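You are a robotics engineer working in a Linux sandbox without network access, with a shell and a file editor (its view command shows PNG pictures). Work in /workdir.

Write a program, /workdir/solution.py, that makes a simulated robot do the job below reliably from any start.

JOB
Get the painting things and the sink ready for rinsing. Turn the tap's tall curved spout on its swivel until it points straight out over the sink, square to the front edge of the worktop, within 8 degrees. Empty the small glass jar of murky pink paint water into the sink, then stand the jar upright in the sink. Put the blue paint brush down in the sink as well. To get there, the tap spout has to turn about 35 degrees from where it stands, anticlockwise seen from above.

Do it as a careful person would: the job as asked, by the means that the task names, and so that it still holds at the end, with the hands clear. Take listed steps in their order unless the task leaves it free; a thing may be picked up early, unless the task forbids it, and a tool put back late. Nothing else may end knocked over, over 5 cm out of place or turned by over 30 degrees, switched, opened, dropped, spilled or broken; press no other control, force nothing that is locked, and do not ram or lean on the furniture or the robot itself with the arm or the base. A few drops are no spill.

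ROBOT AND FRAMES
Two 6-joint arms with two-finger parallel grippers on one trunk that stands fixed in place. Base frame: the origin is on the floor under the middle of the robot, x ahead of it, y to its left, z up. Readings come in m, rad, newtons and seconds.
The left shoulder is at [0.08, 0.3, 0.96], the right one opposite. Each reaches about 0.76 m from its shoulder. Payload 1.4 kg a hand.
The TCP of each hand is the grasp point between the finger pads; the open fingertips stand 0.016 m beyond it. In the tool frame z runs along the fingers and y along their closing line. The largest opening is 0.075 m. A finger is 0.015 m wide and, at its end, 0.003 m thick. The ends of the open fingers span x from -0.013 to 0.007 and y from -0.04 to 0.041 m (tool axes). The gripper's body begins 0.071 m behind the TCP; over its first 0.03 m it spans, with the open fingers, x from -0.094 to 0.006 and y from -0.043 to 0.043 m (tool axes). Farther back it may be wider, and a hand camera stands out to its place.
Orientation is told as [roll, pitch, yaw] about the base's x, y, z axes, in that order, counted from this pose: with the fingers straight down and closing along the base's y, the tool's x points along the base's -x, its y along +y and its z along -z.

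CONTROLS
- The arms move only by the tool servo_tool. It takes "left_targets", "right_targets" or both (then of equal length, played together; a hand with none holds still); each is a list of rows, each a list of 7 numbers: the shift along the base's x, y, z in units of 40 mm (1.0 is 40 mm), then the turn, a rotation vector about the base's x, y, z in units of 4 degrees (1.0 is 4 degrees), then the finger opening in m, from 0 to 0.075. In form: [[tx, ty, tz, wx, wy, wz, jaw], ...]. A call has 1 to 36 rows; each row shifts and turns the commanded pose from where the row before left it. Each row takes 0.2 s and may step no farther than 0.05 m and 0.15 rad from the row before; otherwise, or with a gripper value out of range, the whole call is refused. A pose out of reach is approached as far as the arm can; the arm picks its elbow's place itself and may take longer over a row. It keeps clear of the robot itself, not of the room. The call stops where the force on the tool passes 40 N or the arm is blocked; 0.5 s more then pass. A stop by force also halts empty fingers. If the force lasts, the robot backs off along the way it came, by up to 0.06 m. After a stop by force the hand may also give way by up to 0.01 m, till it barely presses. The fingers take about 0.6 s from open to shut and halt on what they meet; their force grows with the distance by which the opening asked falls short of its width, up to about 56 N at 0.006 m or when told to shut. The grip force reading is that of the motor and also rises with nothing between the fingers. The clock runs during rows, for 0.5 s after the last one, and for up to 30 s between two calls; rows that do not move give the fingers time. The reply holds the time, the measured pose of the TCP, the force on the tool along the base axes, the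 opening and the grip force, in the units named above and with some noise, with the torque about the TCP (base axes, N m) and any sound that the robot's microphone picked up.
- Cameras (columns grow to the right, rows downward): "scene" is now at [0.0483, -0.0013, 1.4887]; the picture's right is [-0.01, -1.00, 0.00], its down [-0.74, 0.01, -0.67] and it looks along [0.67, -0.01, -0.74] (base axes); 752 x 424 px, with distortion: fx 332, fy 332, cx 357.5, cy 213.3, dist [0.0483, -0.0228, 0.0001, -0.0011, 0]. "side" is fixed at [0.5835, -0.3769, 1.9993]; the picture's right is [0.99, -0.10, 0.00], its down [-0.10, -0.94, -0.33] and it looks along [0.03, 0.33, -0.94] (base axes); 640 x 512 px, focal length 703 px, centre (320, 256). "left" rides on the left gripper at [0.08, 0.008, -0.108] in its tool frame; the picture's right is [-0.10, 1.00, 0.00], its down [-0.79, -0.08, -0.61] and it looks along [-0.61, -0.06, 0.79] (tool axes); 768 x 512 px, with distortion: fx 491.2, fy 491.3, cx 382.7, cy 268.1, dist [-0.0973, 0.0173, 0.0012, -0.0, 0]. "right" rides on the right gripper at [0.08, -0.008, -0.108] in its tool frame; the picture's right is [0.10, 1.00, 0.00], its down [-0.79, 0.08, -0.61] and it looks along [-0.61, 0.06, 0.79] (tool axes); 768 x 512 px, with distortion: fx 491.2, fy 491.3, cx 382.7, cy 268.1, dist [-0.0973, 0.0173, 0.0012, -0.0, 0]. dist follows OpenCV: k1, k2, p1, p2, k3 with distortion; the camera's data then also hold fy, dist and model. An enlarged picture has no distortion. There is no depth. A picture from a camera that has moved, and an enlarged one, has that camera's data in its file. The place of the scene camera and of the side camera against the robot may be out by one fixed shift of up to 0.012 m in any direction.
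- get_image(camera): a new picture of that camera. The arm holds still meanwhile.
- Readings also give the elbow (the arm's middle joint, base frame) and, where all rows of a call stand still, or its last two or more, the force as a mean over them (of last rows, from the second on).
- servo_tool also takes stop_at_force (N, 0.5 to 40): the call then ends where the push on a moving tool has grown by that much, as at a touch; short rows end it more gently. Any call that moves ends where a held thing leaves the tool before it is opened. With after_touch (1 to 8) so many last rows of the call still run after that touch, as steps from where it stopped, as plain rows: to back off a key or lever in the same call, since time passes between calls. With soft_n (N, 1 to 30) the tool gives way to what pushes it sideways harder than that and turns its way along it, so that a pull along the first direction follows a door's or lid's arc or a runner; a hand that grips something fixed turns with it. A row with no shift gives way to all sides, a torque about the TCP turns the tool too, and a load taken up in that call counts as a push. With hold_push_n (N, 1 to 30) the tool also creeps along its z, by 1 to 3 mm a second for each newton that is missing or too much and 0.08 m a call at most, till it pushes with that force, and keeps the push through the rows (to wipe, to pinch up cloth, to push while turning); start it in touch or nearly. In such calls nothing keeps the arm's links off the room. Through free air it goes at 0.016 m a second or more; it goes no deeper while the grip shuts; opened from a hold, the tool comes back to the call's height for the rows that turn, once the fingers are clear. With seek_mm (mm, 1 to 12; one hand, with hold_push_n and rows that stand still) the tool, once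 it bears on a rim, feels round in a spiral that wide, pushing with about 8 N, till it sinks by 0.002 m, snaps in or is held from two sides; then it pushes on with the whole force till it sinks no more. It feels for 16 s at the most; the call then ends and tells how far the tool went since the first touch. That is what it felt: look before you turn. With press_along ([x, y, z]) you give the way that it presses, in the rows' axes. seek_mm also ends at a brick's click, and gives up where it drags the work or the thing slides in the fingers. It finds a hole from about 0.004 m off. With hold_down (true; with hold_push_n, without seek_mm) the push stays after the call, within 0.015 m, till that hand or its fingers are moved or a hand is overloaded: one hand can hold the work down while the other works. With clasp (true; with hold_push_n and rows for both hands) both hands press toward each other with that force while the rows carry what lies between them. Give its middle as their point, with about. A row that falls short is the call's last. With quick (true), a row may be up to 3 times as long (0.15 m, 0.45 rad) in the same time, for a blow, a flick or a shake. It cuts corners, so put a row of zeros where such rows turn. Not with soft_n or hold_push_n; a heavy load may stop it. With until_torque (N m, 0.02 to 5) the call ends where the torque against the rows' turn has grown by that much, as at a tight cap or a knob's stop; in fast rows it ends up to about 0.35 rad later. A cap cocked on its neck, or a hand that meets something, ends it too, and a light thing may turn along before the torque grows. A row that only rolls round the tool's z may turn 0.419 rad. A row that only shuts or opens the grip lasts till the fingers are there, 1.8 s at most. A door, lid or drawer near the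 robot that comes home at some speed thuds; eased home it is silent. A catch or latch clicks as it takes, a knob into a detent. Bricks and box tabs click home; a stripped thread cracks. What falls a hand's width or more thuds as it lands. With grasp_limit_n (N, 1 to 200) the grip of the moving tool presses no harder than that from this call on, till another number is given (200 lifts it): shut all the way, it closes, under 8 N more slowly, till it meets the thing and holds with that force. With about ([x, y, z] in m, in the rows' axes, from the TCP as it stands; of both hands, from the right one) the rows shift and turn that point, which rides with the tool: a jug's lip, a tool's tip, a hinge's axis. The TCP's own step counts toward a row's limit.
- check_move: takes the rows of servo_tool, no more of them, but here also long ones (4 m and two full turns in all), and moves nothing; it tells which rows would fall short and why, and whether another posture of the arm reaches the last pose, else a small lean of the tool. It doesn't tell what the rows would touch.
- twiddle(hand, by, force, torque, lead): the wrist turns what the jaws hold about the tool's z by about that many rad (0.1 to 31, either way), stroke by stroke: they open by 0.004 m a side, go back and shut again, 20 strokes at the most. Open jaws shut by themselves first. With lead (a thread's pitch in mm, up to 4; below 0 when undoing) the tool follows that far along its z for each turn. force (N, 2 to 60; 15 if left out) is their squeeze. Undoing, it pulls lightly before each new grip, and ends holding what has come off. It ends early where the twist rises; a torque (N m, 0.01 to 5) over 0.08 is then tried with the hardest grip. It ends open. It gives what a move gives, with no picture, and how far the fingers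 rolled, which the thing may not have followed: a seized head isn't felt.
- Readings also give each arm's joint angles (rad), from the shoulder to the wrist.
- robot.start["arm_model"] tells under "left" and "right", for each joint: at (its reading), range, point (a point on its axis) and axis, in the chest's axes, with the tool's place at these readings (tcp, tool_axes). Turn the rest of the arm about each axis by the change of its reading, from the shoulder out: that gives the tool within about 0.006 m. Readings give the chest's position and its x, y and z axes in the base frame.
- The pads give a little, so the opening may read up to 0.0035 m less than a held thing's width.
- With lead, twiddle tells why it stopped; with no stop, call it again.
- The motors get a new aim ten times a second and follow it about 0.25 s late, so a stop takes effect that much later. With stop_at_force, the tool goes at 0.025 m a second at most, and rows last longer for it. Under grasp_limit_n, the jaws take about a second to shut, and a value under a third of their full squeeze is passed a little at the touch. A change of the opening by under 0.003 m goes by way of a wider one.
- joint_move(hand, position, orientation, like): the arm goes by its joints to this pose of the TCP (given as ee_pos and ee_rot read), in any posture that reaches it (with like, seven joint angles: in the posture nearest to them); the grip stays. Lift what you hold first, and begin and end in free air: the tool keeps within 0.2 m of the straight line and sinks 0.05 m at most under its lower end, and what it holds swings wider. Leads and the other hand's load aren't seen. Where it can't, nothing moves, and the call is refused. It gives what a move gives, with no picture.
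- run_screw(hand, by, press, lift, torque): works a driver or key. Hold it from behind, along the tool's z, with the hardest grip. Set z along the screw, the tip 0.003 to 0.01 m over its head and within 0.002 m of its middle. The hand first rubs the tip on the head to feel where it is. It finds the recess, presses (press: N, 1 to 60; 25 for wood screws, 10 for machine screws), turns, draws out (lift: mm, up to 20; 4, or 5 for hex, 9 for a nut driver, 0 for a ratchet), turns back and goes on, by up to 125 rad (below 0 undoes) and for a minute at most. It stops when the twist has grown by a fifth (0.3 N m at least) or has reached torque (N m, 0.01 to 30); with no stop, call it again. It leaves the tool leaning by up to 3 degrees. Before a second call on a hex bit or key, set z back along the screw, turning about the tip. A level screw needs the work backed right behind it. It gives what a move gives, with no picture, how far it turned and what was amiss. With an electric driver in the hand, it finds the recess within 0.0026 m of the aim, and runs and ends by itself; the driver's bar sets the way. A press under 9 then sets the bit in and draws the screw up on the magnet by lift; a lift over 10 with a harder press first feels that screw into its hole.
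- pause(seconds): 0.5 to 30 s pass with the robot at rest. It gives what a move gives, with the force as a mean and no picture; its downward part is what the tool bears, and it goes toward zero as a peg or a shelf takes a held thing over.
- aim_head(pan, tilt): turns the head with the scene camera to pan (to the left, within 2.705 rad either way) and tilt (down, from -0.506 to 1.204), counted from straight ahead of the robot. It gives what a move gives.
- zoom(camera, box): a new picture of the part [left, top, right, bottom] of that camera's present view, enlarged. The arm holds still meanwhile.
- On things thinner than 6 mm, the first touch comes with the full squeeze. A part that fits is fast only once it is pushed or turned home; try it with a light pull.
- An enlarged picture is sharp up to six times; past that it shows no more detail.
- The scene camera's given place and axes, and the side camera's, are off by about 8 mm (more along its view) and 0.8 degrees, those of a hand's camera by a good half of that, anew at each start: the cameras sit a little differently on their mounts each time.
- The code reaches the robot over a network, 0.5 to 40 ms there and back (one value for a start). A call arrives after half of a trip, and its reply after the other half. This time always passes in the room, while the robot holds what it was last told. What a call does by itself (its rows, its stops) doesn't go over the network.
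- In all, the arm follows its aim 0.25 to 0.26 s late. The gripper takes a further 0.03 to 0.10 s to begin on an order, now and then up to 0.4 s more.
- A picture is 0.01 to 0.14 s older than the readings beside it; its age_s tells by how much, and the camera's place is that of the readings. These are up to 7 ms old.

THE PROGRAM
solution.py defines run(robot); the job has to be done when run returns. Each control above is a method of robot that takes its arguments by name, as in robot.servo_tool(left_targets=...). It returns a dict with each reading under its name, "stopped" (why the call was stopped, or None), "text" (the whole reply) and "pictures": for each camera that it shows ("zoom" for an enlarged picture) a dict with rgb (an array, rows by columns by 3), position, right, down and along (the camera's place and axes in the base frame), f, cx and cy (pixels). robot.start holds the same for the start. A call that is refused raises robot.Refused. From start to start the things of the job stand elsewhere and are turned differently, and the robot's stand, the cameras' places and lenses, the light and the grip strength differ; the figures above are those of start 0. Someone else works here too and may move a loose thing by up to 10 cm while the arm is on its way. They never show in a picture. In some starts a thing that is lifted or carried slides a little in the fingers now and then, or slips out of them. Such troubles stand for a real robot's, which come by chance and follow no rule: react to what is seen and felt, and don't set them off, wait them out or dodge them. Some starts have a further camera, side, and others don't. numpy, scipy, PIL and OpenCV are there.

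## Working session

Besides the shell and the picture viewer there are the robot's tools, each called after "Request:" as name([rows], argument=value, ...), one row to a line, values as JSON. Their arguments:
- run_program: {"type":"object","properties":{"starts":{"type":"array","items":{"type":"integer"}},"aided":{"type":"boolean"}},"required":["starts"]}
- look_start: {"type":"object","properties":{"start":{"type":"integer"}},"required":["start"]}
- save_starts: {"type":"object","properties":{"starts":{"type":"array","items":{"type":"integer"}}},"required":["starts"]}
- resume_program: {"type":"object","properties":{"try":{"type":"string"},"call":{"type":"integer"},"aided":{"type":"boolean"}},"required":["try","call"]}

Start 0 reads:
t: 0.0
left_ee_pos: [0.3061, 0.2996, 0.8855]
left_ee_rot: [0.007, -0.003, -0.01]
left_ft_force: [0.5, -0.8, 0.5]
left_moment: [0.01, -0.02, 0.02]
left_finger_gap: 0.075
left_gripper_force: 0.0
left_joint angles: [0.007, 0.136, 0.0, 2.063, 0.939, 1.578, -0.003]
left_elbow: [0.1176, 0.2995, 1.2229]
right_ee_pos: [0.3099, -0.3027, 0.8863]
right_ee_rot: [-0.007, -0.021, 0.0]
right_ft_force: [-0.3, -0.7, -0.2]
right_moment: [0.01, 0.0, 0.01]
right_finger_gap: 0.0751
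right_gripper_force: 0.0
right_joint angles: [-0.005, 0.133, 0.0, 2.061, 0.927, 1.578, -0.005]
right_elbow: [0.1156, -0.3006, 1.2257]
chest position: [-0.0001, 0.0001, 0.9599]
chest axes: [[1.0, 0.0, 0.0], [0.0, 1.0, 0.0], [0.0, 0.0, 1.0]]
head pan, tilt: [-0.014, 0.831]
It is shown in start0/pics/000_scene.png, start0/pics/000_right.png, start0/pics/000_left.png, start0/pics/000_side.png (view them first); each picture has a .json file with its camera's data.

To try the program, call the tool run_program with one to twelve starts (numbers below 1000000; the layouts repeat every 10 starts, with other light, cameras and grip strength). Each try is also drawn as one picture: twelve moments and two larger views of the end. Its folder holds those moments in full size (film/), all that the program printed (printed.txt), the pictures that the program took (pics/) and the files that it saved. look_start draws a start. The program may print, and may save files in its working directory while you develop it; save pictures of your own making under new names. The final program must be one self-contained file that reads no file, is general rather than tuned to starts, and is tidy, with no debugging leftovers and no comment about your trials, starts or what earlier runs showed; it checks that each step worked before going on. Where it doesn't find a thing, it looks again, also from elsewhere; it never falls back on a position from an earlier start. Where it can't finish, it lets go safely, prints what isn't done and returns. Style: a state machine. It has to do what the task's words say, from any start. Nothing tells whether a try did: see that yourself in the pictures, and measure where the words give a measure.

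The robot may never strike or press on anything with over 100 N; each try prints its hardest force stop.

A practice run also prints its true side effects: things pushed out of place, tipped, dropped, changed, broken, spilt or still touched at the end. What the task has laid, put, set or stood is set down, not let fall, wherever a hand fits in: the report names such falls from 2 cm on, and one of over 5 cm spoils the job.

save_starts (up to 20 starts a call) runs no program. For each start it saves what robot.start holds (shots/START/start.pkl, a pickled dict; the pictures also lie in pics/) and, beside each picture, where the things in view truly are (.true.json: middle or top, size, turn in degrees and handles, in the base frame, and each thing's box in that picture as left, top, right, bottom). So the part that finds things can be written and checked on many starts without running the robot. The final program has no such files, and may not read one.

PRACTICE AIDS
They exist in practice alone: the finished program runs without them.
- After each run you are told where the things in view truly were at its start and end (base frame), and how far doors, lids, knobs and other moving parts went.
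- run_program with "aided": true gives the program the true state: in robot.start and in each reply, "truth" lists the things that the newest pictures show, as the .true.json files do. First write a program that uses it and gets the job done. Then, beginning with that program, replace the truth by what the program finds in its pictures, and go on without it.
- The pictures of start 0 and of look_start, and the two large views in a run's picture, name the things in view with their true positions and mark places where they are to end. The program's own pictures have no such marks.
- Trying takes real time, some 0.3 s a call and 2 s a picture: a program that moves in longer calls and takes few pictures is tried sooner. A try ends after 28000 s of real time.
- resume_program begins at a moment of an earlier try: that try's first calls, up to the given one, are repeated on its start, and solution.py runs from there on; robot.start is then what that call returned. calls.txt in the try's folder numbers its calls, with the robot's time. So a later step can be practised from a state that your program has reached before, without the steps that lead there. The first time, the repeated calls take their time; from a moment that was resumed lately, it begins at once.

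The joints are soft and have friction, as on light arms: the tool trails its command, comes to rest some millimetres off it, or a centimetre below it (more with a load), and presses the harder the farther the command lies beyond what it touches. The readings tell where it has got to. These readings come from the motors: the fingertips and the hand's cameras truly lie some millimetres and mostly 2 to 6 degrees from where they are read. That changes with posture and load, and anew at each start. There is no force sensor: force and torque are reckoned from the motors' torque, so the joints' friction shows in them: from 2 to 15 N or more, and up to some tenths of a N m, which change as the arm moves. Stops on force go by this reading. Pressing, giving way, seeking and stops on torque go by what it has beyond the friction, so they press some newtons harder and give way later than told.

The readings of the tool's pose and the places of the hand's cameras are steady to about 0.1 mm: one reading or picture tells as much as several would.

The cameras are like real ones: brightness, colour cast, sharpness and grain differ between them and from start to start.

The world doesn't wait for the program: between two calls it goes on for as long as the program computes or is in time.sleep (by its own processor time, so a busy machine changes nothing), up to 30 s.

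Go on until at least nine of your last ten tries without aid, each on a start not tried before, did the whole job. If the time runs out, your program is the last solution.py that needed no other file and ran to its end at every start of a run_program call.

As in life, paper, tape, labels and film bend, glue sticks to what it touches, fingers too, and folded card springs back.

```bash
cd /workdir; ls -laR . | head -50; cat start0/pics/*.json; nproc; free -g; python3 -c "import cv2, scipy, numpy; print(cv2.__version__, scipy.__version__, numpy.__version__)"
```

```text
.:
total 16
drwxr-xr-x  4 agent agent 4096 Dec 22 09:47 .
drwxr-xr-x 22 root  root  4096 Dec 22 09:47 ..
drwxr-xr-x  2 agent agent 4096 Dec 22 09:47 pics
drwxr-xr-x  3 agent agent 4096 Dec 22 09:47 start0

./pics:
total 8
drwxr-xr-x 2 agent agent 4096 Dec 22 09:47 .
drwxr-xr-x 4 agent agent 4096 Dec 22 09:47 ..

./start0:
total 12
drwxr-xr-x 3 agent agent 4096 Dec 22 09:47 .
drwxr-xr-x 4 agent agent 4096 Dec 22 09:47 ..
drwxr-xr-x 2 agent agent 4096 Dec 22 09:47 pics

./start0/pics:
total 1644
drwxr-xr-x 2 agent agent   4096 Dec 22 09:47 .
drwxr-xr-x 3 agent agent   4096 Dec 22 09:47 ..
-rw-r--r-- 1 agent agent    274 Jan  1  1970 000_left.json
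-rw-r--r-- 1 agent agent 388968 Jan  1  1970 000_left.png
-rw-r--r-- 1 agent agent    275 Jan  1  1970 000_right.json
-rw-r--r-- 1 agent agent 400703 Jan  1  1970 000_right.png
-rw-r--r-- 1 agent agent    279 Jan  1  1970 000_scene.json
-rw-r--r-- 1 agent agent 401188 Jan  1  1970 000_scene.png
-rw-r--r-- 1 agent agent    198 Jan  1  1970 000_side.json
-rw-r--r-- 1 agent agent 464102 Jan  1  1970 000_side.png
{"position": [0.2253, 0.3075, 0.9935], "right": [0.1098, 0.9939, 0.008], "down": [0.7842, -0.0915, 0.6138], "along": [0.6108, -0.0611, -0.7895], "f": 491.2, "cx": 382.7, "cy": 268.1, "fy": 491.3, "dist": [-0.0973, 0.0173, 0.0012, -0.0, 0], "model": "radial", "age_s": 0.112}{"position": [0.228, -0.3101, 0.9929], "right": [-0.0956, 0.9954, -0.0094], "down": [0.7751, 0.0803, 0.6268], "along": [0.6247, 0.0526, -0.7791], "f": 491.2, "cx": 382.7, "cy": 268.1, "fy": 491.3, "dist": [-0.0973, 0.0173, 0.0012, -0.0, 0], "model": "radial", "age_s": 0.109}{"position": [0.0483, -0.0013, 1.4887], "right": [-0.0139, -0.9999, 0.0], "down": [-0.7385, 0.0103, -0.6742], "along": [0.6741, -0.0094, -0.7386], "f": 332.0, "cx": 357.5, "cy": 213.3, "fy": 332.0, "dist": [0.0483, -0.0228, 0.0001, -0.0011, 0], "model": "radial", "age_s": 0.114}{"position": [0.5835, -0.3769, 1.9993], "right": [0.9947, -0.1029, 0.0], "down": [-0.097, -0.9375, -0.3342], "along": [0.0344, 0.3324, -0.9425], "f": 703.4, "cx": 320.0, "cy": 256.0, "age_s": 0.122}2
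               total        used        free      shared  buff/cache   available
Mem:               3           0           3           0           0           3
Swap:              0           0           0
4.12.0 1.16.1 2.3.5
```

View /workdir/start0/pics/000_scene.png

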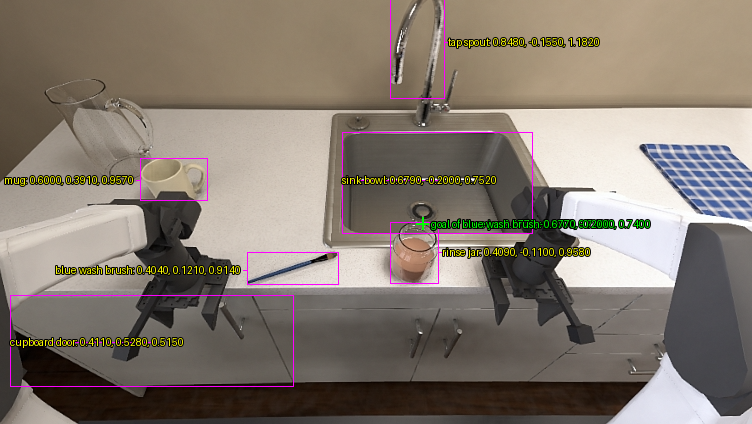

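View /workdir/start0/pics/000_right.png

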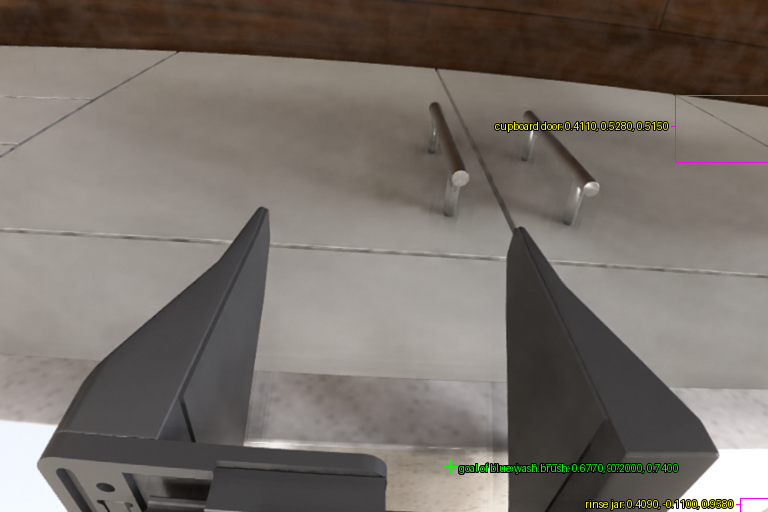

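View /workdir/start0/pics/000_left.png

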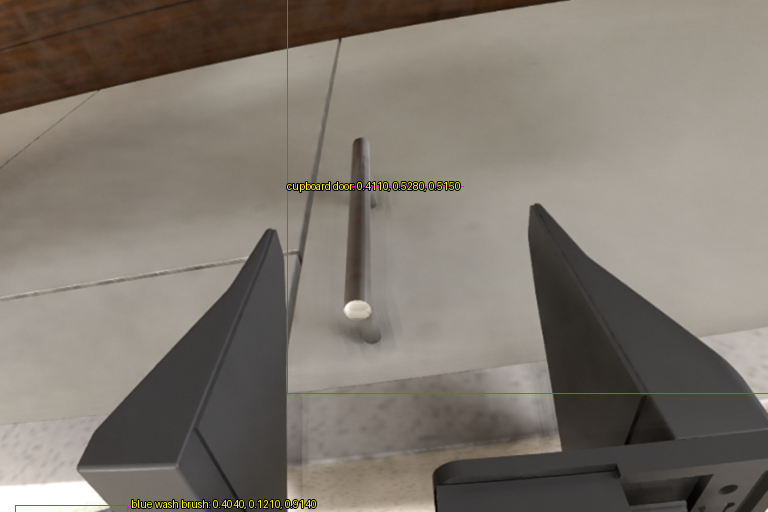

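View /workdir/start0/pics/000_side.png

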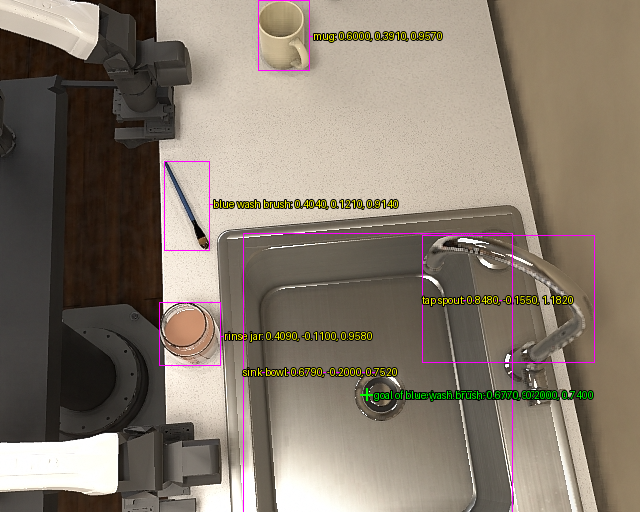

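Request:
save_starts(starts=[0,1,2,3,4,5,6,7,8,9,10,11,12,13,14,15,16,17,18,19])

```text
shots/0: start.pkl, pics/000_scene.true.json, pics/000_right.true.json, pics/000_left.true.json, pics/000_side.true.json
shots/1: start.pkl, pics/000_scene.true.json, pics/000_right.true.json, pics/000_left.true.json, pics/000_side.true.json
shots/2: start.pkl, pics/000_scene.true.json, pics/000_right.true.json, pics/000_left.true.json, pics/000_side.true.json
shots/3: start.pkl, pics/000_scene.true.json, pics/000_right.true.json, pics/000_left.true.json, pics/000_side.true.json
shots/4: start.pkl, pics/000_scene.true.json, pics/000_right.true.json, pics/000_left.true.json, pics/000_side.true.json
shots/5: start.pkl, pics/000_scene.true.json, pics/000_right.true.json, pics/000_left.true.json, pics/000_side.true.json
shots/6: start.pkl, pics/000_scene.true.json, pics/000_right.true.json, pics/000_left.true.json, pics/000_side.true.json
shots/7: start.pkl, pics/000_scene.true.json, pics/000_right.true.json, pics/000_left.true.json, pics/000_side.true.json
shots/8: start.pkl, pics/000_scene.true.json, pics/000_right.true.json, pics/000_left.true.json, pics/000_side.true.json
shots/9: start.pkl, pics/000_scene.true.json, pics/000_right.true.json, pics/000_left.true.json, pics/000_side.true.json
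shots/10: start.pkl, pics/000_scene.true.json, pics/000_right.true.json, pics/000_left.true.json, pics/000_side.true.json
shots/11: start.pkl, pics/000_scene.true.json, pics/000_right.true.json, pics/000_left.true.json, pics/000_side.true.json
shots/12: start.pkl, pics/000_scene.true.json, pics/000_right.true.json, pics/000_left.true.json, pics/000_side.true.json
shots/13: start.pkl, pics/000_scene.true.json, pics/000_right.true.json, pics/000_left.true.json, pics/000_side.true.json
shots/14: start.pkl, pics/000_scene.true.json, pics/000_right.true.json, pics/000_left.true.json, pics/000_side.true.json
shots/15: start.pkl, pics/000_scene.true.json, pics/000_right.true.json, pics/000_left.true.json, pics/000_side.true.json
shots/16: start.pkl, pics/000_scene.true.json, pics/000_right.true.json, pics/000_left.true.json, pics/000_side.true.json
shots/17: start.pkl, pics/000_scene.true.json, pics/000_right.true.json, pics/000_left.true.json, pics/000_side.true.json
shots/18: start.pkl, pics/000_scene.true.json, pics/000_right.true.json, pics/000_left.true.json, pics/000_side.true.json
shots/19: start.pkl, pics/000_scene.true.json, pics/000_right.true.json, pics/000_left.true.json, pics/000_side.true.json
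```

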